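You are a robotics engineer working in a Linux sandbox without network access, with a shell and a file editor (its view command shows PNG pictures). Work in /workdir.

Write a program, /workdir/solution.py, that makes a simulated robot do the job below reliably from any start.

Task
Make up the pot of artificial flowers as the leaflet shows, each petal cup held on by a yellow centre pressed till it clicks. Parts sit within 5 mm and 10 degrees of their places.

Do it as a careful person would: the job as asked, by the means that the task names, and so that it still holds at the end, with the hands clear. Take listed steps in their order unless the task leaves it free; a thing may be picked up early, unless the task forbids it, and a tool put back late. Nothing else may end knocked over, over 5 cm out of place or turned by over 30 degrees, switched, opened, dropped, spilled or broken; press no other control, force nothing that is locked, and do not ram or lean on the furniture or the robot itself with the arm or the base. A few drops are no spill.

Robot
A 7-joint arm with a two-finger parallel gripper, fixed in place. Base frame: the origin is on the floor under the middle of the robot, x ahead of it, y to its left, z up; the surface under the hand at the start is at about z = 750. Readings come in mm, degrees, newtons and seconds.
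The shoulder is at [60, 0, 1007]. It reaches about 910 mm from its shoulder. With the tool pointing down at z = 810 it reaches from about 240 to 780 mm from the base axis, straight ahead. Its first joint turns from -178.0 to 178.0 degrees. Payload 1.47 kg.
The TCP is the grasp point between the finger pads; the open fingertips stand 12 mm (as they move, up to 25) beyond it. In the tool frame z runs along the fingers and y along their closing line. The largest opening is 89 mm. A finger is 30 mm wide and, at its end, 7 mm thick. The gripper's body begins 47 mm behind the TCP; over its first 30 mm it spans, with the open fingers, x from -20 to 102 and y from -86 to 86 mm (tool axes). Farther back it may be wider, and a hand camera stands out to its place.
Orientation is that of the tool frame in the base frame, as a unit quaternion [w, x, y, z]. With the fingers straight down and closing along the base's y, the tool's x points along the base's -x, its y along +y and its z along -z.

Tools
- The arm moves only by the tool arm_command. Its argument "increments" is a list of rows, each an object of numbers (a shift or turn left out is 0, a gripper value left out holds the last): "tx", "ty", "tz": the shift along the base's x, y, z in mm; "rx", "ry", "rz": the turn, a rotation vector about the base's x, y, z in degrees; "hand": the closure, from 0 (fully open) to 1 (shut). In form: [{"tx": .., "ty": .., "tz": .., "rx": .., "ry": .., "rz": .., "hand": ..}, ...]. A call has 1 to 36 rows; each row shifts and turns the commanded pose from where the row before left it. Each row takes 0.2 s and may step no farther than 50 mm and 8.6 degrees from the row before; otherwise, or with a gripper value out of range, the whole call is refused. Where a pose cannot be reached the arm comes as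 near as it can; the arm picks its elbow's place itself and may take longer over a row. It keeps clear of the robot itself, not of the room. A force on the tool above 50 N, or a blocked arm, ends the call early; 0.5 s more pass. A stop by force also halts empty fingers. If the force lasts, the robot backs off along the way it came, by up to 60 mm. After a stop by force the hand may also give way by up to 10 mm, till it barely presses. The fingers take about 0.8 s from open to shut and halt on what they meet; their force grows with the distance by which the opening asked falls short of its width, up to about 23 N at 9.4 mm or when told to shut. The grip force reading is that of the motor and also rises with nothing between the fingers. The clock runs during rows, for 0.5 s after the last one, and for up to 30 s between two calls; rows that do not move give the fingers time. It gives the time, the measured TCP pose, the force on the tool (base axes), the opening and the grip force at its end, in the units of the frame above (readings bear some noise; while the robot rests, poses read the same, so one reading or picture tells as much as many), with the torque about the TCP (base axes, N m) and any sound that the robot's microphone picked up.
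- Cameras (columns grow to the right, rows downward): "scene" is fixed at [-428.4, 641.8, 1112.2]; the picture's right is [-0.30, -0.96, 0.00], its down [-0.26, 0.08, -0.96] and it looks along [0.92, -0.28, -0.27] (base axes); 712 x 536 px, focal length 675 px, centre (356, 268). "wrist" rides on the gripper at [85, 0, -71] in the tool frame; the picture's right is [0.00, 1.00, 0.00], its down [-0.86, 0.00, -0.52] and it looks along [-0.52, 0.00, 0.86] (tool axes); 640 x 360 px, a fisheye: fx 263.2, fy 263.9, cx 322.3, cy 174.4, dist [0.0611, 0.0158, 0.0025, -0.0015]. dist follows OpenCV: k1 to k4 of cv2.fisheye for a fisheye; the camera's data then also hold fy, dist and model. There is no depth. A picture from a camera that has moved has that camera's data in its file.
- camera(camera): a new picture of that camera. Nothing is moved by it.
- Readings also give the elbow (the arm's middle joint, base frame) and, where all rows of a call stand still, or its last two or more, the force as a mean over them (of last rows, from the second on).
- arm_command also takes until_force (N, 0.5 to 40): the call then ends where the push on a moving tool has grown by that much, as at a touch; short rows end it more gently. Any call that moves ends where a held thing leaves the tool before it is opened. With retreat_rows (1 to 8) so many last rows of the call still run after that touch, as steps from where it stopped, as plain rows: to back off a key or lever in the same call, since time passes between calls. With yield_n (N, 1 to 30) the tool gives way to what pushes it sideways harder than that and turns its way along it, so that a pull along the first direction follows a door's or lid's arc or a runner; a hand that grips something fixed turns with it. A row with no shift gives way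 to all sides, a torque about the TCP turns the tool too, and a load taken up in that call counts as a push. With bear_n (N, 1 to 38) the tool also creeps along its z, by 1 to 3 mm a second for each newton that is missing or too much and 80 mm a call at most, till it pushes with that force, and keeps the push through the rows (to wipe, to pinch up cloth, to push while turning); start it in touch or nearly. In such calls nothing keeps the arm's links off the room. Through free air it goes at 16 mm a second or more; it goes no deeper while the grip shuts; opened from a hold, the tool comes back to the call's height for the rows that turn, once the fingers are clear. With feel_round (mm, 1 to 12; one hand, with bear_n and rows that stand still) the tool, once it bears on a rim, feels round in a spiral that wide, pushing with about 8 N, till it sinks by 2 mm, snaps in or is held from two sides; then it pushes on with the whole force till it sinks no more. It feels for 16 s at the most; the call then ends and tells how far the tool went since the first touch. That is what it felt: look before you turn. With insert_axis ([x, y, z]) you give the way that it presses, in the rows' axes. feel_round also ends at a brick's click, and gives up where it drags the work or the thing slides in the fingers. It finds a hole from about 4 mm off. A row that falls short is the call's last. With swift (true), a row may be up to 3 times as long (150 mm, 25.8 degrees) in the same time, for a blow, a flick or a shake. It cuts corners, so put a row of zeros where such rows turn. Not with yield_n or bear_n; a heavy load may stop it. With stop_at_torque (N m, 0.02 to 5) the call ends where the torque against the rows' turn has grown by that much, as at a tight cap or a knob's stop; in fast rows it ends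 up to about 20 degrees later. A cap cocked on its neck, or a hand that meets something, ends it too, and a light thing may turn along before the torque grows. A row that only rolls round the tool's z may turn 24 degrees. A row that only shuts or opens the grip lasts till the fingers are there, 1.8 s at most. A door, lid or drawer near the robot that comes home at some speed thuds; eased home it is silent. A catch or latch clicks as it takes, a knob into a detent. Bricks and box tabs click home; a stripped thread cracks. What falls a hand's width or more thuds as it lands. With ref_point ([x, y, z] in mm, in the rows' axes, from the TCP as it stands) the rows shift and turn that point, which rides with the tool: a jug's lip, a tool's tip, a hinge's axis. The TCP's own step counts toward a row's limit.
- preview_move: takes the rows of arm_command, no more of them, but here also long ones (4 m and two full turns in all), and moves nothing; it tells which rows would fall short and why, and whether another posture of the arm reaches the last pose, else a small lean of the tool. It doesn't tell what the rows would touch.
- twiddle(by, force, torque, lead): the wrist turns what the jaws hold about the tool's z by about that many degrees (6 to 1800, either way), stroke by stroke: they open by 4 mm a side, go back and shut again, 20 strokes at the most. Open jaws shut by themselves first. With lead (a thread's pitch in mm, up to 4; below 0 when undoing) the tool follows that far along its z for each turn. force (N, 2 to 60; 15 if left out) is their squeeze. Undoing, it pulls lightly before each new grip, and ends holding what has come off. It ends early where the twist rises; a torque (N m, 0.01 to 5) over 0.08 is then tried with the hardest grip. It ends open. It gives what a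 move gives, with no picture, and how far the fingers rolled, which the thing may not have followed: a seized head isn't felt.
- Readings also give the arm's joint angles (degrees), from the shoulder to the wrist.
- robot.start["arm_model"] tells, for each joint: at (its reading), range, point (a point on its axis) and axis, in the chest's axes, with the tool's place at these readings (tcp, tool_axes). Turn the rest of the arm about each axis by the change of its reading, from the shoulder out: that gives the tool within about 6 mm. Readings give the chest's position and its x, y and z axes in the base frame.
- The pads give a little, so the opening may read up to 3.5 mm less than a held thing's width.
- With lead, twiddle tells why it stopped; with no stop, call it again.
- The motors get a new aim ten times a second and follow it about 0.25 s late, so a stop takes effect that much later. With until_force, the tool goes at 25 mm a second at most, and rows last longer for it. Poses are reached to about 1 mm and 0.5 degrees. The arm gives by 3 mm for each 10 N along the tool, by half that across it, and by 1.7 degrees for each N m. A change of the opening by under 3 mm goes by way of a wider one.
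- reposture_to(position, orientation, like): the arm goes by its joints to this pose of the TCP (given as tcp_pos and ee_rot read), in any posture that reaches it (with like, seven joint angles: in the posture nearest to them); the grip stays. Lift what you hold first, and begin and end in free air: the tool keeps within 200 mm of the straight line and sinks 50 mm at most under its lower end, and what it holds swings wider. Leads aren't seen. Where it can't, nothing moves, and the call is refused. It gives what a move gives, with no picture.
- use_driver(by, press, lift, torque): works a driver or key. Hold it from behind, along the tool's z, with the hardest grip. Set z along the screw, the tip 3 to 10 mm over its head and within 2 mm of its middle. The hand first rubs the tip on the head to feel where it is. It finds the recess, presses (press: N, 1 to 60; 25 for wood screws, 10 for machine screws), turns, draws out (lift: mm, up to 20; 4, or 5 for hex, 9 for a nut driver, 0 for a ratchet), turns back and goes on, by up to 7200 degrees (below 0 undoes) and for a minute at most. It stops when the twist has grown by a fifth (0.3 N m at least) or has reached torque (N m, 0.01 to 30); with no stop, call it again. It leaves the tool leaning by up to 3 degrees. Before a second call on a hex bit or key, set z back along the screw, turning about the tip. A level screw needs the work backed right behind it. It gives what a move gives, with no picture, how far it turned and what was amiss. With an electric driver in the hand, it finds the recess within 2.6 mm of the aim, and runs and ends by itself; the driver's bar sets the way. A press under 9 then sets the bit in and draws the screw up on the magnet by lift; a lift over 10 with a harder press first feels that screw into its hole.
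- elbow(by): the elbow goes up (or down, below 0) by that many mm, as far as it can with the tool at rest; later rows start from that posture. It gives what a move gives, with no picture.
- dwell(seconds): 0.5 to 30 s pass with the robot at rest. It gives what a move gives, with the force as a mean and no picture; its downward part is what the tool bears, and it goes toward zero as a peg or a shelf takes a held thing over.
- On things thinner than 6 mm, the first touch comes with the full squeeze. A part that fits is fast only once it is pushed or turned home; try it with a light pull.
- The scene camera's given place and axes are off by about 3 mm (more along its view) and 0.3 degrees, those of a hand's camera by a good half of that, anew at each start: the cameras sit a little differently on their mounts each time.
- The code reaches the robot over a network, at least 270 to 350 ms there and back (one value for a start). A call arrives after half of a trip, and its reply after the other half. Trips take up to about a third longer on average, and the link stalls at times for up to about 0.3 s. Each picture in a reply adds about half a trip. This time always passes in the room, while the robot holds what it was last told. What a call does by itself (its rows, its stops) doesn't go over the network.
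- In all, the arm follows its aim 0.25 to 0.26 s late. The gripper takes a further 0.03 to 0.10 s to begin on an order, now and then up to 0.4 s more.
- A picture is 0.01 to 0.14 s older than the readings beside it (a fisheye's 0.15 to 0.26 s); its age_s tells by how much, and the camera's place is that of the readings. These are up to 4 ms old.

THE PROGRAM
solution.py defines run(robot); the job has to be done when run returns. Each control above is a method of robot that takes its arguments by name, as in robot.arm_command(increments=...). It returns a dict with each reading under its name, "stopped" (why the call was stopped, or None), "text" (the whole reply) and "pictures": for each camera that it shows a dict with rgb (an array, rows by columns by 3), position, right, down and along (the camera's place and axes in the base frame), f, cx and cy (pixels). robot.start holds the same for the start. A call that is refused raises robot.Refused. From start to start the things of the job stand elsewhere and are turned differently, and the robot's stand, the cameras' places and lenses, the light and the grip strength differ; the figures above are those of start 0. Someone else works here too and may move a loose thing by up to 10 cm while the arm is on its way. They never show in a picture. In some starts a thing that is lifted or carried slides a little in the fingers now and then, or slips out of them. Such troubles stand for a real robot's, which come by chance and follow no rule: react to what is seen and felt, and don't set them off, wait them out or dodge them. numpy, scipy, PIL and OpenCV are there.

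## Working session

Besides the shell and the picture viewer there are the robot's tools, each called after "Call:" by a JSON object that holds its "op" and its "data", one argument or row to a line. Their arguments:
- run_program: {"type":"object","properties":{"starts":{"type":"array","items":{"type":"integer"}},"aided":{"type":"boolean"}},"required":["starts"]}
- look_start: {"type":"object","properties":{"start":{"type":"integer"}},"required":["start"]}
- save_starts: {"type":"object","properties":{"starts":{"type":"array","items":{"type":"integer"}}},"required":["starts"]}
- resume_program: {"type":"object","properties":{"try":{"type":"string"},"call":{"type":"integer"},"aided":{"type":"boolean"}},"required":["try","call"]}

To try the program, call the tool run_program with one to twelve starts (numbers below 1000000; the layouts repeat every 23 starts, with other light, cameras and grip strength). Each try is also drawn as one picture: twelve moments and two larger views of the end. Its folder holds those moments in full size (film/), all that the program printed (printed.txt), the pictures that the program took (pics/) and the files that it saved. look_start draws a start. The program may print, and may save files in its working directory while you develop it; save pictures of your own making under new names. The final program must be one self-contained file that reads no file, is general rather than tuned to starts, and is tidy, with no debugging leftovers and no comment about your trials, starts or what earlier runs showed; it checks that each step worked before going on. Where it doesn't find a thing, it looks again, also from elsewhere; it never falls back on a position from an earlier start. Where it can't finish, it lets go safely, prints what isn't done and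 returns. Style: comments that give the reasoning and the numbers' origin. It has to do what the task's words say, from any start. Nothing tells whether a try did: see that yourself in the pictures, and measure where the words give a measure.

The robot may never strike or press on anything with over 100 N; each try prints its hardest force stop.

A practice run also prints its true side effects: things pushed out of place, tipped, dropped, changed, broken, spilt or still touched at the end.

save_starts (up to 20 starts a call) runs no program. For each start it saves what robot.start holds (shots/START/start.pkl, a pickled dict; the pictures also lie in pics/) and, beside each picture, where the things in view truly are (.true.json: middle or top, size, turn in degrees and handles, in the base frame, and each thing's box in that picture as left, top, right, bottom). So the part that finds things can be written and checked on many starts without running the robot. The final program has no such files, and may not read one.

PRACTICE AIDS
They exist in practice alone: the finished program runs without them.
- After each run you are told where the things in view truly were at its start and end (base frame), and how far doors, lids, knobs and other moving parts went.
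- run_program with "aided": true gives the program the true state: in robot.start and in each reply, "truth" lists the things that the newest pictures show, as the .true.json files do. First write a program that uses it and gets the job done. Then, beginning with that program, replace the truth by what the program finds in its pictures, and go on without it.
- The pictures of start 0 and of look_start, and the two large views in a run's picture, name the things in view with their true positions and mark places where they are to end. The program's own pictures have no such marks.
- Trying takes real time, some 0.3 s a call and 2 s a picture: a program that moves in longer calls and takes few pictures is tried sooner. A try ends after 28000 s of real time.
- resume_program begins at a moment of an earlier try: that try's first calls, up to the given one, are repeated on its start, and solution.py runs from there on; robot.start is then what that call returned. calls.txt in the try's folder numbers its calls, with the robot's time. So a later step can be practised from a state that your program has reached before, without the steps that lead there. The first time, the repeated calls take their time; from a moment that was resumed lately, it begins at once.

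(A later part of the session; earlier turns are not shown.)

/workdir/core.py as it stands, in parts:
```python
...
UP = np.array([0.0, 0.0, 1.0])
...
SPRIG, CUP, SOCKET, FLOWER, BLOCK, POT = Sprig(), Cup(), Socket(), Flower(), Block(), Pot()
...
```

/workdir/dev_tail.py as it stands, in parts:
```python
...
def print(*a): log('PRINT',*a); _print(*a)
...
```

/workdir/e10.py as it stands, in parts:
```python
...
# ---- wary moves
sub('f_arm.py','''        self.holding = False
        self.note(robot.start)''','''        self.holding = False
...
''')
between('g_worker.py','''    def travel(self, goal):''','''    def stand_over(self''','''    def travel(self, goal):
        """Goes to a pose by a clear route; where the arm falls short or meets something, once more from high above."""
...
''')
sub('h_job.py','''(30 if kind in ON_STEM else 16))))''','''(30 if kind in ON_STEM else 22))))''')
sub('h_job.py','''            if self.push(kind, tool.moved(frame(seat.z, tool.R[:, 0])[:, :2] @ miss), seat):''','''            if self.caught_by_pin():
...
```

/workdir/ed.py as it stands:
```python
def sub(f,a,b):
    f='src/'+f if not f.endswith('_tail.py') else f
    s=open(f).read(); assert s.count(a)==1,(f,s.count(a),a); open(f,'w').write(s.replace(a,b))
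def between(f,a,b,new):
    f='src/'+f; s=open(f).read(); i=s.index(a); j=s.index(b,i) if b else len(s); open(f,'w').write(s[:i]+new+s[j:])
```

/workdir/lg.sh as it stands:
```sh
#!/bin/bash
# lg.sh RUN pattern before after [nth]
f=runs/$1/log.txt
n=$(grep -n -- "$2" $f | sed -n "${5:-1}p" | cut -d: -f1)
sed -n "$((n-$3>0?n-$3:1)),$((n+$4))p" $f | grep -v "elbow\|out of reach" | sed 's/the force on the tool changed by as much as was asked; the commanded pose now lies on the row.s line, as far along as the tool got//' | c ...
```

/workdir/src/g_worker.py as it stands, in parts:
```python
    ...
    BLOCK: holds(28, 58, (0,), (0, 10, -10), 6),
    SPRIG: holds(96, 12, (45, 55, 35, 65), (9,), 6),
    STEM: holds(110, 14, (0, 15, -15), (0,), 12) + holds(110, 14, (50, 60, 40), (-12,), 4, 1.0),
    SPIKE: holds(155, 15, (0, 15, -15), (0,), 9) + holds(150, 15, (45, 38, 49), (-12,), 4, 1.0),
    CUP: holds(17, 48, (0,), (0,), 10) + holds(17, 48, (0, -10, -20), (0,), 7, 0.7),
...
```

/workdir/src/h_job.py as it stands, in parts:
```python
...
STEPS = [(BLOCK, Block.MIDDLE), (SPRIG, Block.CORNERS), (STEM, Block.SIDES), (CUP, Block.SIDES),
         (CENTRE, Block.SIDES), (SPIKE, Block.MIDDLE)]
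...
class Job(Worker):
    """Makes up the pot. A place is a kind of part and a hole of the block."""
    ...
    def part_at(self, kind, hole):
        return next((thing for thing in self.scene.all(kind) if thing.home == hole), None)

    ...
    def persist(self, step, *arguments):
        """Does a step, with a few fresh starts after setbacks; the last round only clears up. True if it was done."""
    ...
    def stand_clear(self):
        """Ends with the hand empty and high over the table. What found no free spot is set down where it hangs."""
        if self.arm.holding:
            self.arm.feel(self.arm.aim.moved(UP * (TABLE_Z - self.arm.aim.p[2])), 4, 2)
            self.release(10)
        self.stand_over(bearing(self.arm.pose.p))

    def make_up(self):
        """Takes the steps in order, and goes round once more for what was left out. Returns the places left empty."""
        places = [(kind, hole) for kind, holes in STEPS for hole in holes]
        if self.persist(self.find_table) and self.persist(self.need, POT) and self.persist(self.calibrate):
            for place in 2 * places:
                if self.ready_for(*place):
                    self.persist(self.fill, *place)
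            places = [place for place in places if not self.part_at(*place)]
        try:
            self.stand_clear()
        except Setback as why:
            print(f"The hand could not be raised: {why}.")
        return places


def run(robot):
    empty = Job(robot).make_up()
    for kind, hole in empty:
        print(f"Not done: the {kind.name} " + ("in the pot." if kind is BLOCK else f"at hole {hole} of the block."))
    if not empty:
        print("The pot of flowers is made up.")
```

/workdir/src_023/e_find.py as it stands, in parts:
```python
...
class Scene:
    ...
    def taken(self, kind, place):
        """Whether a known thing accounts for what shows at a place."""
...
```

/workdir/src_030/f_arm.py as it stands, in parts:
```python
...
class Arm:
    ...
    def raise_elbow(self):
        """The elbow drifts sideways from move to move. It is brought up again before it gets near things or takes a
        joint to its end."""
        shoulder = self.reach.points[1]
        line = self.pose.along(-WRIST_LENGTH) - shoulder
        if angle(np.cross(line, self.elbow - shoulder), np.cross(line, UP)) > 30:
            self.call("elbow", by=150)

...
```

```bash
cd /workdir && python - <<'EOF'
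from ed import *
sub('g_worker.py','(45, 55, 35, 65), (9,), 6)','(45, 55, 35, 60), (9,), 6)')
sub('g_worker.py','(45, 38, 49), (-12,)','(45, 38, 47), (-12,)')
sub('f_arm.py','''        """The elbow drifts sideways from move to move. It is brought up again before it gets near things or takes a
        joint to its end."""''','''        """The elbow drifts sideways from move to move. It is brought up again before it gets near things, or twists the
        upper arm so far that the first joint runs to its end."""''')
sub('f_arm.py','''np.cross(line, UP)) > 30:''','''np.cross(line, UP)) > 30 or abs(self.joints[2]) > 45:''')
between('h_job.py','    def make_up(self):','        try:\n            self.stand_clear()','''    def empty_places(self):
        return [(kind, hole) for kind, holes in STEPS for hole in holes if not (self.scene and self.part_at(kind, hole))]

    def make_up(self):
        """Always works on the first of the leaflet's steps that is not complete, so that a part which has come out
        again goes back before the next one is taken. The places of a step take turns; after two each, it ends."""
        tried = []
        ready = self.persist(self.find_table) and self.persist(self.need, POT) and self.persist(self.calibrate)
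        while ready and (empty := self.empty_places()):
            place = min((place for place in empty if place[0] is empty[0][0]), key=tried.count)
            if tried.count(place) == 2:
                break
            tried.append(place)
            self.persist(self.fill, *place)
''')
sub('h_job.py','''            print(f"The hand could not be raised: {why}.")
        return places
''','''            print(f"The hand could not be raised: {why}.")
''')
sub('h_job.py','''    empty = Job(robot).make_up()
''','''    job = Job(robot)
    job.make_up()
    empty = job.empty_places()
''')
EOF
cat ed.py; sed -n '/def stand_clear/,$p' src/h_job.py; python --version
```

```text
def sub(f,a,b):
    f='src/'+f if not f.endswith('_tail.py') else f
    s=open(f).read(); assert s.count(a)==1,(f,s.count(a),a); open(f,'w').write(s.replace(a,b))
def between(f,a,b,new):
    f='src/'+f; s=open(f).read(); i=s.index(a); j=s.index(b,i) if b else len(s); open(f,'w').write(s[:i]+new+s[j:])
    def stand_clear(self):
        """Ends with the hand empty and high over the table. What found no free spot is set down where it hangs."""
        if self.arm.holding:
            self.arm.feel(self.arm.aim.moved(UP * (TABLE_Z - self.arm.aim.p[2])), 4, 2)
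            self.release(10)
        self.stand_over(bearing(self.arm.pose.p))

    def empty_places(self):
        return [(kind, hole) for kind, holes in STEPS for hole in holes if not (self.scene and self.part_at(kind, hole))]

    def make_up(self):
        """Always works on the first of the leaflet's steps that is not complete, so that a part which has come out
        again goes back before the next one is taken. The places of a step take turns; after two each, it ends."""
        tried = []
        ready = self.persist(self.find_table) and self.persist(self.need, POT) and self.persist(self.calibrate)
        while ready and (empty := self.empty_places()):
            place = min((place for place in empty if place[0] is empty[0][0]), key=tried.count)
            if tried.count(place) == 2:
                break
            tried.append(place)
            self.persist(self.fill, *place)
        try:
            self.stand_clear()
        except Setback as why:
            print(f"The hand could not be raised: {why}.")


def run(robot):
    job = Job(robot)
    job.make_up()
    empty = job.empty_places()
    for kind, hole in empty:
        print(f"Not done: the {kind.name} " + ("in the pot." if kind is BLOCK else f"at hole {hole} of the block."))
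    if not empty:
        print("The pot of flowers is made up.")
Python 3.13.15
```

```bash
cd /workdir && python - <<'EOF'
from ed import *
sub('h_job.py','''        return [(kind, hole) for kind, holes in STEPS for hole in holes if not (self.scene and self.part_at(kind, hole))]
''','''        places = [(kind, hole) for kind, holes in STEPS for hole in holes]
        return [place for place in places if not (self.scene and self.part_at(*place))]
''')
EOF
python build.py final; awk 'length>120{print FILENAME": "FNR}' solution.py; python -m pyflakes solution.py 2>&1 | head; python build.py; (timeout 500 python t_plan.py 0 7 > v/p1.txt 2>&1 &) ; timeout 500 python t_plan.py 13 2; cat v/p1.txt; python build.py dev
```

```text
2241 lines
python3.13: No module named pyflakes
2269 lines
13 cpu 42 robot 983 |blo 0.1 |spr 2.4 (96, 55, 9) |spr 4.5 (96, 60, 9) |spr inf SHIFT1.0/16 (36, -77, 11) ->t78 1.1 |spr inf SHIFT3.1/16 (36, -95, 11) ->t78 1.1 |ste 1.8 (110, 15, 0) |ste 0.9 (110, 15, 0) |ste 0.9 (110, 15, 0) |ste 1.2 (110, 15, 0) |cup 3.8 (17, -20, 0) |cup 0.7 |cup 0.8 |cup 3.1 (17, -10, 0) |cen 2.3 (18, 24, 9) |cen 2.0 |cen 2.0 |cen 1.9 |spi 0.1
2 cpu 44 robot 701 |blo 0.0 |spr 1.3 R14/5 |spr 3.6 (96, 60, 9) |spr inf SHIFT1.1/16 (96, -77, -10) ->t78 1.1 |spr inf SHIFT6.9/16 (26, 77, 10) R14/5 ->t78 1.2 |ste 0.9 |ste 0.7 |ste 0.7 |ste 0.7 |cup 0.9 |cup 0.7 |cup 2.8 (17, -10, 0) |cup !!Setback: none.
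0 cpu 33 robot 900 |blo 0.4 |spr 1.2 |spr 1.3 |spr 2.2 (96, 60, 9) |spr 9.2 SHIFT2.0/16 (96, 95, 10) ->t78 1.1 |ste 0.9 R14/6 |ste 0.7 |ste 0.9 (110, 15, 0) |ste 1.1 (110, 15, 0) |cup 3.4 (17, -10, 0) |cup 0.7 |cup 0.7 |cup 5.0 (17, -20, 0) R14/5 |cen 2.4 (18, 24, 9) |cen 1.9 |cen 2.1 (18, 24, 9) |cen 1.9 |spi 0.0
7 cpu 51 robot 1074 |blo 0.1 |spr 1.2 |spr inf SHIFT1.2/16 (36, -77, 11) ->t78 1.2 |spr inf SHIFT2.2/16 (26, -77, 10) ->t78 1.2 |spr inf SHIFT5.1/16 (26, 60, -10) ->t78 1.2 |ste 0.6 |ste 0.6 |ste 0.6 |ste 1.0 |cup 0.7 R14/6 |cup 0.7 |cup 2.6 R14/5 |cup inf SHIFT1.3/23 (17, 15, 0) ->t0 0.9 |cen 1.9 R14/6 |cen 2.0 |cen 1.9 |cen 2.3 |spi 0.1
2340 lines
```

Call:
{"op": "run_program", "data": {
  "starts": [128,139,140,141,142,143,144,145,146,154,158,159]
}}

```text
start 128: the program ran to its end; ended at 1261 s after 568 calls; force stops 0; side effects: none; picture: runs/031_start128/film.png
truly, at the start (base frame, mm): square pot middle [344.0, 492.0, 791.0], turned -44.0 degrees; stem block middle [199.0, 404.0, 775.0], turned -89.0 degrees; flower stem middle [309.0, 629.0, 825.0], turned -44.0 degrees; petal cup middle [416.0, 391.0, 770.0], turned -47.0 degrees; flower stem middle [269.0, 667.0, 825.0], turned -44.0 degrees; petal cup middle [458.0, 301.0, 770.0], turned -149.0 degrees; flower stem middle [230.0, 705.0, 825.0], turned -44.0 degrees; petal cup middle [269.0, 319.0, 770.0], turned -6.0 degrees; flower stem middle [190.0, 743.0, 825.0], turned -44.0 degrees; petal cup middle [326.0, 260.0, 770.0], turned 87.0 degrees; leaf sprig middle [206.0, 563.0, 788.0], turned 175.0 degrees; leaf sprig middle [69.0, 682.0, 768.0], turned 133.0 degrees; leaf sprig middle [462.0, 548.0, 768.0], turned 125.0 degrees; leaf sprig middle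 [172.0, 526.0, 773.0], turned 41.0 degrees; bud spike middle [501.0, 425.0, 848.0], turned -44.0 degrees; flower centre middle [616.0, 377.0, 770.0], turned 56.0 degrees
truly, at the end (base frame, mm): square pot middle [344.0, 492.0, 791.0], turned -44.0 degrees; stem block middle [344.0, 492.0, 819.0], turned -134.0 degrees; flower stem middle [320.0, 513.0, 870.0], turned 124.0 degrees; petal cup middle [383.0, 456.0, 927.0], turned 117.0 degrees; flower stem middle [366.0, 514.0, 870.0], turned 4.0 degrees; petal cup middle [309.0, 453.0, 927.0], turned 118.0 degrees; flower stem middle [322.0, 468.0, 870.0], turned 52.0 degrees; petal cup middle [305.0, 527.0, 927.0], turned 162.0 degrees; flower stem middle [367.0, 470.0, 870.0], turned 148.0 degrees; petal cup middle [381.0, 529.0, 927.0], turned -96.0 degrees; leaf sprig middle [384.0, 492.0, 855.0], turned 56.0 degrees; leaf sprig middle [304.0, 491.0, 855.0], turned -47.0 degrees; leaf sprig middle [345.0, 452.0, 855.0], turned 42.0 degrees; leaf sprig middle [343.0, 532.0, 855.0], turned 143.0 degrees; bud spike middle [346.0, 490.0, 896.0], turned -44.0 degrees; flower centre middle [384.0, 455.0, 933.0], turned -83.0 degrees
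The pot of flowers is made up.

start 139: the program ran to its end; ended at 1231 s after 554 calls; force stops 0; side effects: none; picture: runs/031_start139/film.png
truly, at the start (base frame, mm): square pot middle [485.0, -19.0, 791.0], turned 118.0 degrees; stem block middle [331.0, -17.0, 775.0], turned -91.0 degrees; flower stem middle [543.0, 98.0, 825.0], turned -91.0 degrees; petal cup middle [416.0, -143.0, 770.0], turned -146.0 degrees; flower stem middle [544.0, 153.0, 825.0], turned -91.0 degrees; petal cup middle [444.0, -247.0, 770.0], turned 57.0 degrees; flower stem middle [545.0, 208.0, 825.0], turned -91.0 degrees; petal cup middle [272.0, -92.0, 770.0], turned 126.0 degrees; flower stem middle [546.0, 263.0, 825.0], turned -91.0 degrees; petal cup middle [325.0, -249.0, 770.0], turned 42.0 degrees; leaf sprig middle [286.0, 97.0, 770.0], turned 135.0 degrees; leaf sprig middle [518.0, 185.0, 789.0], turned 59.0 degrees; leaf sprig middle [398.0, 327.0, 768.0], turned -12.0 degrees; leaf sprig middle [258.0, 206.0, 768.0], turned 110.0 degrees; bud spike middle [522.0, -181.0, 848.0], turned -91.0 degrees; flower centre middle [518.0, -298.0, 770.0], turned -111.0 degrees
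truly, at the end (base frame, mm): square pot middle [485.0, -18.0, 791.0], turned 118.0 degrees; stem block middle [484.0, -18.0, 819.0], turned -152.0 degrees; flower stem middle [455.0, -33.0, 870.0], turned -8.0 degrees; petal cup middle [437.0, -42.0, 927.0], turned -141.0 degrees; flower stem middle [512.0, -3.0, 870.0], turned 40.0 degrees; petal cup middle [530.0, 8.0, 927.0], turned -160.0 degrees; flower stem middle [498.0, -46.0, 870.0], turned -64.0 degrees; petal cup middle [507.0, -65.0, 927.0], turned 133.0 degrees; flower stem middle [469.0, 10.0, 870.0], turned -97.0 degrees; petal cup middle [459.0, 29.0, 927.0], turned 100.0 degrees; leaf sprig middle [471.0, -56.0, 855.0], turned 24.0 degrees; leaf sprig middle [522.0, -30.0, 855.0], turned 21.0 degrees; leaf sprig middle [495.0, 20.0, 856.0], turned -66.0 degrees; leaf sprig middle [445.0, -7.0, 855.0], turned -1.0 degrees; bud spike middle [484.0, -21.0, 896.0], turned -91.0 degrees; flower centre middle [531.0, 8.0, 933.0], turned 57.0 degrees
Setback: the stem block is not where it was taken to be.
The pot of flowers is made up.

start 140: the program ran to its end; ended at 1332 s after 559 calls; force stops 0; side effects: none; picture: runs/031_start140/film.png
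truly, at the start (base frame, mm): square pot middle [502.0, -9.0, 791.0], turned -89.0 degrees; stem block middle [367.0, -11.0, 775.0], turned -89.0 degrees; flower stem middle [575.0, 112.0, 825.0], turned -89.0 degrees; petal cup middle [433.0, -125.0, 770.0], turned -89.0 degrees; flower stem middle [574.0, 167.0, 825.0], turned -89.0 degrees; petal cup middle [435.0, -210.0, 770.0], turned -89.0 degrees; flower stem middle [573.0, 222.0, 825.0], turned -89.0 degrees; petal cup middle [289.0, -82.0, 766.0], turned 14.0 degrees; flower stem middle [572.0, 277.0, 825.0], turned -89.0 degrees; petal cup middle [333.0, -178.0, 770.0], turned 153.0 degrees; leaf sprig middle [420.0, 78.0, 773.0], turned 52.0 degrees; leaf sprig middle [568.0, -55.0, 773.0], turned -26.0 degrees; leaf sprig middle [506.0, 322.0, 768.0], turned 140.0 degrees; leaf sprig middle [389.0, 234.0, 773.0], turned 53.0 degrees; bud spike middle [564.0, -168.0, 848.0], turned -89.0 degrees; flower centre middle [639.0, -274.0, 762.0], turned -8.0 degrees
truly, at the end (base frame, mm): square pot middle [502.0, -9.0, 791.0], turned -89.0 degrees; stem block middle [502.0, -9.0, 819.0], turned -89.0 degrees; flower stem middle [502.0, 23.0, 870.0], turned -124.0 degrees; petal cup middle [450.0, -11.0, 927.0], turned 24.0 degrees; flower stem middle [534.0, -8.0, 870.0], turned 36.0 degrees; petal cup middle [555.0, -7.0, 927.0], turned 177.0 degrees; flower stem middle [470.0, -10.0, 870.0], turned -34.0 degrees; petal cup middle [505.0, -62.0, 927.0], turned -27.0 degrees; flower stem middle [503.0, -41.0, 870.0], turned -87.0 degrees; petal cup middle [503.0, 43.0, 927.0], turned -3.0 degrees; leaf sprig middle [532.0, -37.0, 855.0], turned 86.0 degrees; leaf sprig middle [530.0, 20.0, 855.0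], turned 166.0 degrees; leaf sprig middle [474.0, -38.0, 855.0], turned -3.0 degrees; leaf sprig middle [474.0, 19.0, 856.0], turned 135.0 degrees; bud spike middle [503.0, -6.0, 896.0], turned 151.0 degrees; flower centre middle [448.0, -11.0, 933.0], turned 124.0 degrees
The pot of flowers is made up.

start 141: the program ran to its end; ended at 1247 s after 588 calls; force stops 0; side effects: none; picture: runs/031_start141/film.png
truly, at the start (base frame, mm): square pot middle [541.0, 41.0, 791.0], turned -65.0 degrees; stem block middle [355.0, 16.0, 775.0], turned -118.0 degrees; flower stem middle [592.0, 151.0, 825.0], turned -89.0 degrees; petal cup middle [497.0, -66.0, 770.0], turned -82.0 degrees; flower stem middle [591.0, 206.0, 825.0], turned -89.0 degrees; petal cup middle [465.0, -186.0, 770.0], turned -107.0 degrees; flower stem middle [591.0, 261.0, 825.0], turned -89.0 degrees; petal cup middle [340.0, -91.0, 770.0], turned -113.0 degrees; flower stem middle [590.0, 316.0, 825.0], turned -89.0 degrees; petal cup middle [340.0, -188.0, 770.0], turned -55.0 degrees; leaf sprig middle [465.0, 335.0, 772.0], turned 90.0 degrees; leaf sprig middle [301.0, 300.0, 767.0], turned -167.0 degrees; leaf sprig middle [403.0, 81.0, 773.0], turned -25.0 degrees; leaf sprig middle [550.0, 338.0, 777.0], turned 110.0 degrees; bud spike middle [580.0, -129.0, 848.0], turned -89.0 degrees; flower centre middle [709.0, -224.0, 762.0], turned 131.0 degrees
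truly, at the end (base frame, mm): square pot middle [541.0, 41.0, 791.0], turned -65.0 degrees; stem block middle [541.0, 41.0, 819.0], turned -65.0 degrees; flower stem middle [570.0, 55.0, 870.0], turned 37.0 degrees; petal cup middle [562.0, -8.0, 927.0], turned 142.0 degrees; flower stem middle [529.0, 70.0, 870.0], turned -100.0 degrees; petal cup middle [588.0, 64.0, 927.0], turned 62.0 degrees; flower stem middle [512.0, 28.0, 870.0], turned -10.0 degrees; petal cup middle [493.0, 20.0, 927.0], turned 29.0 degrees; flower stem middle [554.0, 11.0, 870.0], turned -100.0 degrees; petal cup middle [521.0, 89.0, 927.0], turned 7.0 degrees; leaf sprig middle [527.0, 3.0, 855.0], turned -37.0 degrees; leaf sprig middle [504.0, 55.0, 855.0], turned -100.0 degrees; leaf sprig middle [555.0, 78.0, 855.0], turned 120.0 degrees; leaf sprig middle [579.0, 27.0, 855.0], turned 108.0 degrees; bud spike middle [539.0, 40.0, 896.0], turned -90.0 degrees; flower centre middle [563.0, -9.0, 933.0], turned -121.0 degrees
The pot of flowers is made up.

start 142: the program ran to its end; ended at 1224 s after 566 calls; force stops 0; side effects: none; picture: runs/031_start142/film.png
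truly, at the start (base frame, mm): square pot middle [440.0, 406.0, 791.0], turned 75.0 degrees; stem block middle [313.0, 307.0, 775.0], turned 40.0 degrees; flower stem middle [434.0, 528.0, 825.0], turned -44.0 degrees; petal cup middle [496.0, 289.0, 770.0], turned -140.0 degrees; flower stem middle [394.0, 566.0, 825.0], turned -46.0 degrees; petal cup middle [566.0, 203.0, 770.0], turned -44.0 degrees; flower stem middle [354.0, 604.0, 825.0], turned -44.0 degrees; petal cup middle [445.0, 182.0, 770.0], turned -6.0 degrees; flower stem middle [314.0, 642.0, 825.0], turned -44.0 degrees; petal cup middle [507.0, 141.0, 770.0], turned -44.0 degrees; leaf sprig middle [188.0, 524.0, 774.0], turned 23.0 degrees; leaf sprig middle [489.0, 566.0, 768.0], turned -170.0 degrees; leaf sprig middle [375.0, 519.0, 773.0], turned -130.0 degrees; leaf sprig middle [167.0, 534.0, 768.0], turned -138.0 degrees; bud spike middle [626.0, 324.0, 848.0], turned -44.0 degrees; flower centre middle [791.0, 323.0, 762.0], turned 77.0 degrees
truly, at the end (base frame, mm): square pot middle [440.0, 406.0, 791.0], turned 76.0 degrees; stem block middle [440.0, 405.0, 819.0], turned 76.0 degrees; flower stem middle [447.0, 436.0, 870.0], turned 84.0 degrees; petal cup middle [491.0, 394.0, 927.0], turned -60.0 degrees; flower stem middle [409.0, 413.0, 870.0], turned 178.0 degrees; petal cup middle [451.0, 457.0, 927.0], turned -159.0 degrees; flower stem middle [471.0, 398.0, 870.0], turned -27.0 degrees; petal cup middle [389.0, 419.0, 927.0], turned 35.0 degrees; flower stem middle [432.0, 375.0, 870.0], turned 33.0 degrees; petal cup middle [427.0, 354.0, 927.0], turned 89.0 degrees; leaf sprig middle [405.0, 385.0, 855.0], turned -89.0 degrees; leaf sprig middle [474.0, 426.0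, 855.0], turned 69.0 degrees; leaf sprig middle [460.0, 371.0, 856.0], turned 168.0 degrees; leaf sprig middle [419.0, 440.0, 855.0], turned -119.0 degrees; bud spike middle [439.0, 404.0, 896.0], turned -44.0 degrees; flower centre middle [427.0, 353.0, 933.0], turned 163.0 degrees
The pot of flowers is made up.

start 143: the program ran to its end; ended at 1157 s after 504 calls; force stops 0; side effects: none; picture: runs/031_start143/film.png
truly, at the start (base frame, mm): square pot middle [441.0, 422.0, 791.0], turned -45.0 degrees; stem block middle [323.0, 345.0, 775.0], turned 162.0 degrees; flower stem middle [410.0, 560.0, 825.0], turned -45.0 degrees; petal cup middle [503.0, 326.0, 770.0], turned -30.0 degrees; flower stem middle [371.0, 600.0, 825.0], turned -45.0 degrees; petal cup middle [549.0, 263.0, 770.0], turned 70.0 degrees; flower stem middle [333.0, 639.0, 825.0], turned -45.0 degrees; petal cup middle [396.0, 269.0, 770.0], turned 132.0 degrees; flower stem middle [294.0, 678.0, 825.0], turned -45.0 degrees; petal cup middle [448.0, 135.0, 770.0], turned -138.0 degrees; leaf sprig middle [94.0, 507.0, 771.0], turned -12.0 degrees; leaf sprig middle [511.0, 555.0, 768.0], turned -12.0 degrees; leaf sprig middle [275.0, 439.0, 792.0], turned 114.0 degrees; leaf sprig middle [235.0, 592.0, 773.0], turned -57.0 degrees; bud spike middle [597.0, 351.0, 848.0], turned -45.0 degrees; flower centre middle [742.0, 346.0, 762.0], turned -68.0 degrees
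truly, at the end (base frame, mm): square pot middle [441.0, 423.0, 791.0], turned -45.0 degrees; stem block middle [441.0, 422.0, 819.0], turned 135.0 degrees; flower stem middle [418.0, 444.0, 870.0], turned 123.0 degrees; petal cup middle [479.0, 385.0, 927.0], turned 28.0 degrees; flower stem middle [464.0, 444.0, 870.0], turned 7.0 degrees; petal cup middle [403.0, 458.0, 927.0], turned -67.0 degrees; flower stem middle [418.0, 400.0, 870.0], turned -3.0 degrees; petal cup middle [403.0, 386.0, 927.0], turned 59.0 degrees; flower stem middle [464.0, 399.0, 870.0], turned 134.0 degrees; petal cup middle [478.0, 459.0, 927.0], turned -73.0 degrees; leaf sprig middle [401.0, 422.0, 855.0], turned -61.0 degrees; leaf sprig middle [442.0, 382.0, 856.0], turned 142.0 degrees; leaf sprig middle [481.0, 422.0, 855.0], turned 130.0 degrees; leaf sprig middle [441.0, 462.0, 855.0], turned -139.0 degrees; bud spike middle [443.0, 423.0, 896.0], turned -165.0 degrees; flower centre middle [480.0, 384.0, 933.0], turned 30.0 degrees
The pot of flowers is made up.

start 144: the program ran to its end; ended at 1300 s after 565 calls; force stops 0; side effects: none; picture: runs/031_start144/film.png
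truly, at the start (base frame, mm): square pot middle [402.0, 388.0, 791.0], turned -45.0 degrees; stem block middle [264.0, 312.0, 775.0], turned -166.0 degrees; flower stem middle [370.0, 526.0, 825.0], turned -45.0 degrees; petal cup middle [446.0, 272.0, 770.0], turned 97.0 degrees; flower stem middle [331.0, 565.0, 825.0], turned -45.0 degrees; petal cup middle [510.0, 181.0, 770.0], turned 162.0 degrees; flower stem middle [293.0, 604.0, 825.0], turned -45.0 degrees; petal cup middle [309.0, 174.0, 764.0], turned 49.0 degrees; flower stem middle [254.0, 643.0, 825.0], turned -45.0 degrees; petal cup middle [426.0, 91.0, 770.0], turned 158.0 degrees; leaf sprig middle [535.0, 446.0, 768.0], turned 101.0 degrees; leaf sprig middle [77.0, 436.0, 770.0], turned -140.0 degrees; leaf sprig middle [264.0, 382.0, 773.0], turned -55.0 degrees; leaf sprig middle [162.0, 601.0, 770.0], turned -67.0 degrees; bud spike middle [558.0, 318.0, 848.0], turned -45.0 degrees; flower centre middle [682.0, 194.0, 756.0], turned -135.0 degrees
truly, at the end (base frame, mm): square pot middle [402.0, 388.0, 791.0], turned -45.0 degrees; stem block middle [402.0, 388.0, 819.0], turned -135.0 degrees; flower stem middle [380.0, 365.0, 870.0], turned 33.0 degrees; petal cup middle [440.0, 351.0, 927.0], turned 55.0 degrees; flower stem middle [425.0, 410.0, 870.0], turned 1.0 degrees; petal cup middle [365.0, 425.0, 927.0], turned 175.0 degrees; flower stem middle [379.0, 410.0, 870.0], turned 123.0 degrees; petal cup middle [366.0, 350.0, 927.0], turned -150.0 degrees; flower stem middle [425.0, 366.0, 870.0], turned 88.0 degrees; petal cup middle [440.0, 424.0, 927.0], turned -79.0 degrees; leaf sprig middle [442.0, 388.0, 855.0], turned 131.0 degrees; leaf sprig middle [362.0, 388.0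, 855.0], turned -60.0 degrees; leaf sprig middle [402.0, 348.0, 855.0], turned -54.0 degrees; leaf sprig middle [401.0, 428.0, 855.0], turned -128.0 degrees; bud spike middle [399.0, 389.0, 896.0], turned -165.0 degrees; flower centre middle [441.0, 350.0, 933.0], turned -122.0 degrees
Setback: it slipped out of the fingers.
The pot of flowers is made up.

start 145: the program ran to its end; ended at 1337 s after 596 calls; force stops 0; side effects: none; picture: runs/031_start145/film.png
truly, at the start (base frame, mm): square pot middle [508.0, 107.0, 791.0], turned -90.0 degrees; stem block middle [336.0, 138.0, 775.0], turned 46.0 degrees; flower stem middle [584.0, 227.0, 825.0], turned -90.0 degrees; petal cup middle [478.0, 1.0, 770.0], turned -2.0 degrees; flower stem middle [584.0, 282.0, 825.0], turned -90.0 degrees; petal cup middle [475.0, -83.0, 770.0], turned 158.0 degrees; flower stem middle [584.0, 337.0, 825.0], turned -90.0 degrees; petal cup middle [396.0, 30.0, 770.0], turned -108.0 degrees; flower stem middle [584.0, 392.0, 825.0], turned -90.0 degrees; petal cup middle [337.0, -120.0, 770.0], turned -47.0 degrees; leaf sprig middle [666.0, -36.0, 768.0], turned 102.0 degrees; leaf sprig middle [520.0, 445.0, 768.0], turned 148.0 degrees; leaf sprig middle [447.0, 307.0, 773.0], turned -8.0 degrees; leaf sprig middle [369.0, 279.0, 776.0], turned -165.0 degrees; bud spike middle [568.0, -53.0, 848.0], turned -90.0 degrees; flower centre middle [593.0, -142.0, 770.0], turned 75.0 degrees
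truly, at the end (base frame, mm): square pot middle [509.0, 107.0, 791.0], turned -90.0 degrees; stem block middle [508.0, 107.0, 819.0], turned 90.0 degrees; flower stem middle [476.0, 106.0, 870.0], turned -35.0 degrees; petal cup middle [561.0, 105.0, 927.0], turned -81.0 degrees; flower stem middle [509.0, 138.0, 870.0], turned -125.0 degrees; petal cup middle [509.0, 159.0, 927.0], turned 154.0 degrees; flower stem middle [509.0, 75.0, 870.0], turned -125.0 degrees; petal cup middle [509.0, 54.0, 927.0], turned -109.0 degrees; flower stem middle [540.0, 106.0, 870.0], turned 93.0 degrees; petal cup middle [455.0, 105.0, 927.0], turned 71.0 degrees; leaf sprig middle [536.0, 135.0, 855.0], turned 174.0 degrees; leaf sprig middle [536.0, 78.0, 855.0], turned 6.0 degrees; leaf sprig middle [480.0, 135.0, 856.0], turned 9.0 degrees; leaf sprig middle [480.0, 78.0, 856.0], turned 96.0 degrees; bud spike middle [509.0, 110.0, 896.0], turned 150.0 degrees; flower centre middle [562.0, 105.0, 933.0], turned -31.0 degrees
The pot of flowers is made up.

start 146: the program ran to its end; ended at 1984 s after 704 calls; force stops 0; side effects: none; picture: runs/031_start146/film.png
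truly, at the start (base frame, mm): square pot middle [313.0, 433.0, 791.0], turned 139.0 degrees; stem block middle [212.0, 369.0, 775.0], turned -16.0 degrees; flower stem middle [292.0, 586.0, 825.0], turned -43.0 degrees; petal cup middle [363.0, 320.0, 770.0], turned -43.0 degrees; flower stem middle [252.0, 624.0, 825.0], turned -43.0 degrees; petal cup middle [425.0, 261.0, 770.0], turned -43.0 degrees; flower stem middle [213.0, 662.0, 825.0], turned -43.0 degrees; petal cup middle [269.0, 306.0, 770.0], turned 110.0 degrees; flower stem middle [173.0, 700.0, 825.0], turned -43.0 degrees; petal cup middle [322.0, 231.0, 770.0], turned 133.0 degrees; leaf sprig middle [91.0, 567.0, 773.0], turned 75.0 degrees; leaf sprig middle [393.0, 563.0, 768.0], turned 170.0 degrees; leaf sprig middle [197.0, 578.0, 773.0], turned 139.0 degrees; leaf sprig middle [28.0, 522.0, 773.0], turned -165.0 degrees; bud spike middle [485.0, 383.0, 848.0], turned -43.0 degrees; flower centre middle [607.0, 342.0, 770.0], turned -151.0 degrees
truly, at the end (base frame, mm): square pot middle [313.0, 433.0, 791.0], turned 139.0 degrees; stem block middle [313.0, 433.0, 819.0], turned -41.0 degrees; flower stem middle [293.0, 409.0, 870.0], turned 5.0 degrees; petal cup middle [354.0, 400.0, 927.0], turned 21.0 degrees; flower stem middle [335.0, 457.0, 870.0], turned 152.0 degrees; petal cup middle [349.0, 472.0, 927.0], turned 27.0 degrees; flower stem middle [289.0, 454.0, 870.0], turned 127.0 degrees; petal cup middle [279.0, 394.0, 927.0], turned 142.0 degrees; flower stem middle [338.0, 413.0, 870.0], turned 127.0 degrees; petal cup middle [272.0, 467.0, 927.0], turned -33.0 degrees; leaf sprig middle [273.0, 431.0, 855.0], turned -44.0 degrees; leaf sprig middle [316.0, 394.0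, 855.0], turned -36.0 degrees; leaf sprig middle [353.0, 436.0, 855.0], turned 136.0 degrees; leaf sprig middle [310.0, 473.0, 855.0], turned -99.0 degrees; bud spike middle [311.0, 433.0, 896.0], turned -164.0 degrees; flower centre middle [278.0, 393.0, 933.0], turned -75.0 degrees
Setback: the leaf sprig cannot be grasped where it is.
Setback: a finger met something on its way to the leaf sprig.
Setback: a finger met something on its way to the leaf sprig.
Setback: a finger met something on its way to the leaf sprig.
Setback: the petal cup is not where it was taken to be.
The pot of flowers is made up.

start 154: the program ran to its end; ended at 1141 s after 526 calls; force stops 0; side effects: none; picture: runs/031_start154/film.png
truly, at the start (base frame, mm): square pot middle [394.0, 462.0, 791.0], turned 150.0 degrees; stem block middle [349.0, 334.0, 775.0], turned -52.0 degrees; flower stem middle [398.0, 578.0, 825.0], turned -44.0 degrees; petal cup middle [495.0, 322.0, 770.0], turned 176.0 degrees; flower stem middle [359.0, 616.0, 825.0], turned -44.0 degrees; petal cup middle [527.0, 251.0, 770.0], turned -44.0 degrees; flower stem middle [319.0, 654.0, 825.0], turned -44.0 degrees; petal cup middle [421.0, 267.0, 770.0], turned 136.0 degrees; flower stem middle [280.0, 693.0, 825.0], turned -44.0 degrees; petal cup middle [394.0, 169.0, 763.0], turned 75.0 degrees; leaf sprig middle [168.0, 635.0, 768.0], turned 180.0 degrees; leaf sprig middle [484.0, 502.0, 773.0], turned 43.0 degrees; leaf sprig middle [246.0, 328.0, 768.0], turned -1.0 degrees; leaf sprig middle [159.0, 525.0, 773.0], turned 144.0 degrees; bud spike middle [588.0, 371.0, 848.0], turned -44.0 degrees; flower centre middle [720.0, 219.0, 762.0], turned -148.0 degrees
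truly, at the end (base frame, mm): square pot middle [393.0, 462.0, 791.0], turned 150.0 degrees; stem block middle [393.0, 463.0, 819.0], turned -30.0 degrees; flower stem middle [409.0, 490.0, 870.0], turned 72.0 degrees; petal cup middle [367.0, 416.0, 927.0], turned 130.0 degrees; flower stem middle [365.0, 479.0, 870.0], turned -42.0 degrees; petal cup middle [419.0, 508.0, 927.0], turned -150.0 degrees; flower stem middle [377.0, 435.0, 870.0], turned 48.0 degrees; petal cup middle [347.0, 489.0, 927.0], turned -18.0 degrees; flower stem middle [421.0, 447.0, 870.0], turned 155.0 degrees; petal cup middle [439.0, 438.0, 927.0], turned 111.0 degrees; leaf sprig middle [431.0, 473.0, 855.0], turned 147.0 degrees; leaf sprig middle [354.0, 452.0, 855.0], turned -45.0 degrees; leaf sprig middle [403.0, 424.0, 855.0], turned 67.0 degrees; leaf sprig middle [382.0, 501.0, 855.0], turned -125.0 degrees; bud spike middle [390.0, 462.0, 896.0], turned 30.0 degrees; flower centre middle [420.0, 509.0, 933.0], turned -1.0 degrees
The pot of flowers is made up.

start 158: the program ran to its end; ended at 1293 s after 573 calls; force stops 0; side effects: none; picture: runs/031_start158/film.png
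truly, at the start (base frame, mm): square pot middle [328.0, 459.0, 791.0], turned -45.0 degrees; stem block middle [215.0, 394.0, 775.0], turned 56.0 degrees; flower stem middle [297.0, 597.0, 825.0], turned -45.0 degrees; petal cup middle [355.0, 355.0, 770.0], turned -113.0 degrees; flower stem middle [258.0, 636.0, 825.0], turned -45.0 degrees; petal cup middle [419.0, 268.0, 770.0], turned -45.0 degrees; flower stem middle [219.0, 675.0, 825.0], turned -43.0 degrees; petal cup middle [284.0, 252.0, 770.0], turned -73.0 degrees; flower stem middle [181.0, 714.0, 825.0], turned -45.0 degrees; petal cup middle [359.0, 208.0, 770.0], turned -45.0 degrees; leaf sprig middle [488.0, 475.0, 772.0], turned 60.0 degrees; leaf sprig middle [178.0, 655.0, 773.0], turned 31.0 degrees; leaf sprig middle [46.0, 561.0, 773.0], turned -123.0 degrees; leaf sprig middle [64.0, 601.0, 771.0], turned 53.0 degrees; bud spike middle [483.0, 387.0, 848.0], turned -45.0 degrees; flower centre middle [610.0, 390.0, 762.0], turned 21.0 degrees
truly, at the end (base frame, mm): square pot middle [328.0, 459.0, 791.0], turned -45.0 degrees; stem block middle [329.0, 459.0, 819.0], turned 45.0 degrees; flower stem middle [352.0, 481.0, 870.0], turned 167.0 degrees; petal cup middle [367.0, 423.0, 927.0], turned -152.0 degrees; flower stem middle [307.0, 482.0, 870.0], turned 123.0 degrees; petal cup middle [291.0, 423.0, 927.0], turned -124.0 degrees; flower stem middle [306.0, 437.0, 870.0], turned 10.0 degrees; petal cup middle [367.0, 496.0, 927.0], turned -88.0 degrees; flower stem middle [352.0, 437.0, 870.0], turned 122.0 degrees; petal cup middle [293.0, 498.0, 927.0], turned -35.0 degrees; leaf sprig middle [289.0, 460.0, 855.0], turned -81.0 degrees; leaf sprig middle [369.0, 459.0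, 856.0], turned -50.0 degrees; leaf sprig middle [329.0, 499.0, 855.0], turned 134.0 degrees; leaf sprig middle [330.0, 419.0, 855.0], turned 41.0 degrees; bud spike middle [331.0, 457.0, 896.0], turned -45.0 degrees; flower centre middle [368.0, 497.0, 933.0], turned 114.0 degrees
The pot of flowers is made up.

start 159: the program ran to its end; ended at 1301 s after 557 calls; force stops 0; side effects: none; picture: runs/031_start159/film.png
truly, at the start (base frame, mm): square pot middle [585.0, -33.0, 791.0], turned -53.0 degrees; stem block middle [392.0, -91.0, 775.0], turned -136.0 degrees; flower stem middle [584.0, 60.0, 825.0], turned -90.0 degrees; petal cup middle [479.0, -174.0, 770.0], turned 147.0 degrees; flower stem middle [584.0, 115.0, 825.0], turned -90.0 degrees; petal cup middle [439.0, -260.0, 770.0], turned -90.0 degrees; flower stem middle [584.0, 170.0, 825.0], turned -90.0 degrees; petal cup middle [377.0, -187.0, 770.0], turned 113.0 degrees; flower stem middle [584.0, 225.0, 825.0], turned -90.0 degrees; petal cup middle [354.0, -260.0, 770.0], turned -90.0 degrees; leaf sprig middle [362.0, 285.0, 768.0], turned -151.0 degrees; leaf sprig middle [316.0, 15.0, 770.0], turned 47.0 degrees; leaf sprig middle [636.0, -142.0, 768.0], turned -58.0 degrees; leaf sprig middle [493.0, 40.0, 792.0], turned -22.0 degrees; bud spike middle [569.0, -220.0, 848.0], turned -90.0 degrees; flower centre middle [662.0, -360.0, 762.0], turned 23.0 degrees
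truly, at the end (base frame, mm): square pot middle [585.0, -33.0, 791.0], turned -53.0 degrees; stem block middle [586.0, -33.0, 819.0], turned -143.0 degrees; flower stem middle [605.0, -59.0, 870.0], turned -42.0 degrees; petal cup middle [627.0, -1.0, 927.0], turned -55.0 degrees; flower stem middle [611.0, -14.0, 870.0], turned 37.0 degrees; petal cup middle [545.0, -66.0, 927.0], turned 68.0 degrees; flower stem middle [567.0, -8.0, 870.0], turned -88.0 degrees; petal cup middle [618.0, -75.0, 927.0], turned 178.0 degrees; flower stem middle [561.0, -53.0, 870.0], turned 2.0 degrees; petal cup middle [554.0, 9.0, 927.0], turned -29.0 degrees; leaf sprig middle [592.0, 7.0, 855.0], turned 142.0 degrees; leaf sprig middle [546.0, -28.0, 855.0], turned -60.0 degrees; leaf sprig middle [580.0, -72.0, 856.0], turned 132.0 degrees; leaf sprig middle [625.0, -38.0, 855.0], turned -150.0 degrees; bud spike middle [583.0, -35.0, 896.0], turned -90.0 degrees; flower centre middle [628.0, 0.0, 933.0], turned 5.0 degrees
The pot of flowers is made up.
```

```bash
cd /workdir && for r in runs/031*; do echo -n "${r#runs/031_} $(grep -c 'push flower centre.*snap' $r/log.txt) $(grep -c 'travel: rep' $r/log.txt) $(grep -c ' push ' $r/log.txt) | "; done; echo; grep -n "make way" runs/031*/log.txt | cut -c1-170; W=190 ./lg.sh 031_start146 "cannot be grasped" 14 50 1
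```

```text
start128 4 0 18 | start139 4 0 18 | start140 4 0 19 | start141 4 0 20 | start142 4 0 18 | start143 4 0 18 | start144 4 0 21 | start145 4 0 18 | start146 4 1 19 | start154 4 0 18 | start158 4 0 19 | start159 4 0 18 | 
runs/031_start146/log.txt:68:c197 p54 make way <stem [291.6 586.9 824.6] t1.0 b-67 s0.74> inf inf
c160 p46 nudge 6.59 [8.2 36.0 57.8] [0.6 -0.8 -0.0] 20.00 4.74
c171 p48 inspect <sprig [230.4 559.8 773.2] t75.1 b55 s0.81> moved [22.1 -2.8 0.8] scores (0.98 0.63)
c175 p50 inspect <sprig [230.1 560.1 773.6] t75.5 b55 s0.83> moved [-0.3 0.2 0.3] scores (0.98 0.67)
c175 p50 fetch <sprig [230.1 560.1 773.6] t75.5 b55 s0.83> cost inf 0.30 (inf)
c175 p50 shift inf 16
c175 p50 nudge 7.98 [10.6 -42.0 57.5] [-0.8 0.6 0.0] 20.00 5.29
c186 p52 inspect <sprig [228.3 564.9 773.4] t75.6 b56 s0.86> moved [-2.0 5.0 -0.3] scores (0.99 0.72)
c186 p52 fetch <sprig [228.3 564.9 773.4] t75.6 b56 s0.86> cost inf 0.30 (inf)
c186 p52 shift inf 16
c186 p52 nudge 8.68 [9.9 -42.0 57.7] [-0.8 0.6 0.0] 20.00 5.18
c197 p54 inspect <sprig [228.6 564.8 773.4] t75.4 b57 s0.86> moved [0.1 -0.0 0.0] scores (0.99 0.72)
c197 p54 fetch <sprig [228.6 564.8 773.4] t75.4 b57 s0.86> cost inf 0.30 (inf)
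c197 p54 shift inf 16
c197 p54 make way <stem [291.6 586.9 824.6] t1.0 b-67 s0.74> inf inf
c197 p54 PRINT Setback: the leaf sprig cannot be grasped where it is.
c197 p54 == leaf sprig (1 -1)
c201 p56 inspect <sprig [228.6 564.8 773.1] t75.6 b56 s0.86> moved [0.0 0.0 -0.3] scores (0.99 0.72)
c201 p56 fetch <sprig [228.6 564.8 773.1] t75.6 b56 s0.86> cost inf 0.30 (inf)
c201 p56 shift inf 16
c201 p56 nudge 8.54 [4.5 -42.3 59.3] [-0.8 0.6 0.0] 40.00 3.19
c211 p58 inspect <sprig [226.1 567.5 773.4] t75.3 b52 s0.88> moved [-1.6 2.0 0.4] scores (0.99 0.76)
c211 p58 fetch <sprig [226.1 567.5 773.4] t75.3 b52 s0.88> cost inf 0.30 (16.76)
c211 p58 shift 10.42 16
c215 p59 pregrasp <sprig [226.1 567.5 773.4] t75.3 b52 s0.88> scores (0.99 0.76 0.93)
c216 p59 met (26 77 10 4 5) [-1.7 0.6 -19.9] [0.4 -0.0 -0.3]
c217 p59 PRINT Setback: a finger met something on its way to the leaf sprig.
c217 p59 == leaf sprig (1 -1)
c221 p61 inspect <sprig [226.2 567.9 773.1] t75.4 b51 s0.95> moved [0.2 0.2 -0.1] scores (0.96 0.93)
c221 p61 fetch <sprig [226.2 567.9 773.1] t75.4 b51 s0.95> cost inf 0.30 (17.85)
c221 p61 shift 11.91 16
c225 p62 pregrasp <sprig [226.2 567.9 773.1] t75.4 b51 s0.95> scores (0.96 0.93 0.90)
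c226 p62 met (26 77 10 4 5) [-1.5 -0.3 -16.2] [0.2 -0.7 -0.7]
c227 p62 PRINT Setback: a finger met something on its way to the leaf sprig.
c227 p62 == leaf sprig (1 -1)
c231 p64 inspect <sprig [228.1 567.1 773.5] t75.3 b51 s0.91> moved [1.9 -0.7 0.8] scores (0.98 0.84)
c231 p64 fetch <sprig [228.1 567.1 773.5] t75.3 b51 s0.91> cost inf 0.30 (19.59)
c231 p64 shift 17.46 16
c235 p65 pregrasp <sprig [228.1 567.1 773.5] t75.3 b51 s0.91> scores (0.98 0.84 0.85)
c236 p65 met (26 77 10 4 5) [-1.7 -0.3 -14.6] [-0.1 -0.2 0.4]
c237 p65 PRINT Setback: a finger met something on its way to the leaf sprig.
c237 p65 == leaf sprig (1 -1)
c241 p67 inspect <sprig [231.5 566.7 773.4] t75.4 b52 s0.85> moved [3.4 -0.6 0.2] scores (0.99 0.71)
c241 p67 fetch <sprig [231.5 566.7 773.4] t75.4 b52 s0.85> cost inf 0.30 (21.95)
c241 p67 shift inf 16
c241 p67 nudge 7.17 [4.3 -30.0 59.3] [-0.8 0.6 0.0] 40.00 2.73
c253 p69 inspect <sprig [219.3 587.5 775.2] t71.5 b14 s0.77> moved [-7.8 13.8 2.7] scores (0.61 0.93)
c257 p71 inspect <sprig [217.0 588.2 773.2] t75.1 b17 s0.92> moved [-2.2 1.4 -2.8] scores (0.84 1.00)
c257 p71 fetch <sprig [217.0 588.2 773.2] t75.1 b17 s0.92> cost inf 0.30 (10.62)
c257 p71 shift 4.32 16
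c261 p72 pregrasp <sprig [217.0 588.2 773.2] t75.1 b17 s0.92> scores (0.84 1.00 0.47)
c263 p72 grasp (26 77 0 4 14) width 6.00 force [-0.1 0.4 0.2] err [-0.1 -0.1 -0.2]
c268 p72 put down leaf sprig [130.6 561.9 764.1] 78.00 at [0.3 -1.1 -2.0] True
c276 p74 inspect <sprig [84.8 580.5 773.2] t75.6 b158 s0.97> moved [1.4 -1.9 -1.3] scores (0.99 0.96)
c276 p74 fetch <sprig [84.8 580.5 773.2] t75.6 b158 s0.97> cost 1.22 0.30 (0.92)
c279 p75 pregrasp <sprig [84.8 580.5 773.2] t75.6 b158 s0.97> scores (0.99 0.96 0.97)
c282 p75 grasp (96 45 9 6 14) width 11.80 force [0.1 -0.3 0.8] err [0.3 -0.4 -0.1]
c285 p76 held <sprig [60.5 578.5 797.0] t76.1 b157 s0.80> foot [1.5 0.6 -0.0] turn 0.66 (0.80 0.81) shows 0.77
c288 p77 track <holes [311.2 432.3 819.0] t0.0 b49 s0.80> [-3.1 -1.3 0.0] -0.70 0.15 1
c290 p77 push leaf sprig foot [-0.8 1.1 0.9] force [-1.3 0.5 -0.3] True ()
c294 p78 check <sprig [351.2 434.9 854.0] t31.9 b3 s0.95> [1.5 -0.2 -0.9]
c294 p78 == flower stem (1 0)
c298 p80 inspect <stem [252.0 624.7 824.2] t0.6 b-55 s0.74> moved [0.4 0.3 -0.4] scores (0.75 0.79)
c298 p80 fetch <stem [252.0 624.7 824.2] t0.6 b-55 s0.74> cost 0.95 0.86 (0.13 1.04 0.11 0.12)
c301 p81 pregrasp <stem [252.0 624.7 824.2] t0.6 b-55 s0.74> scores (0.75 0.79 0.75)
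c304 p81 grasp (110 0 0 12 14) width 14.30 force [-0.7 -0.8 -0.1] err [0.5 0.0 -0.0]
```

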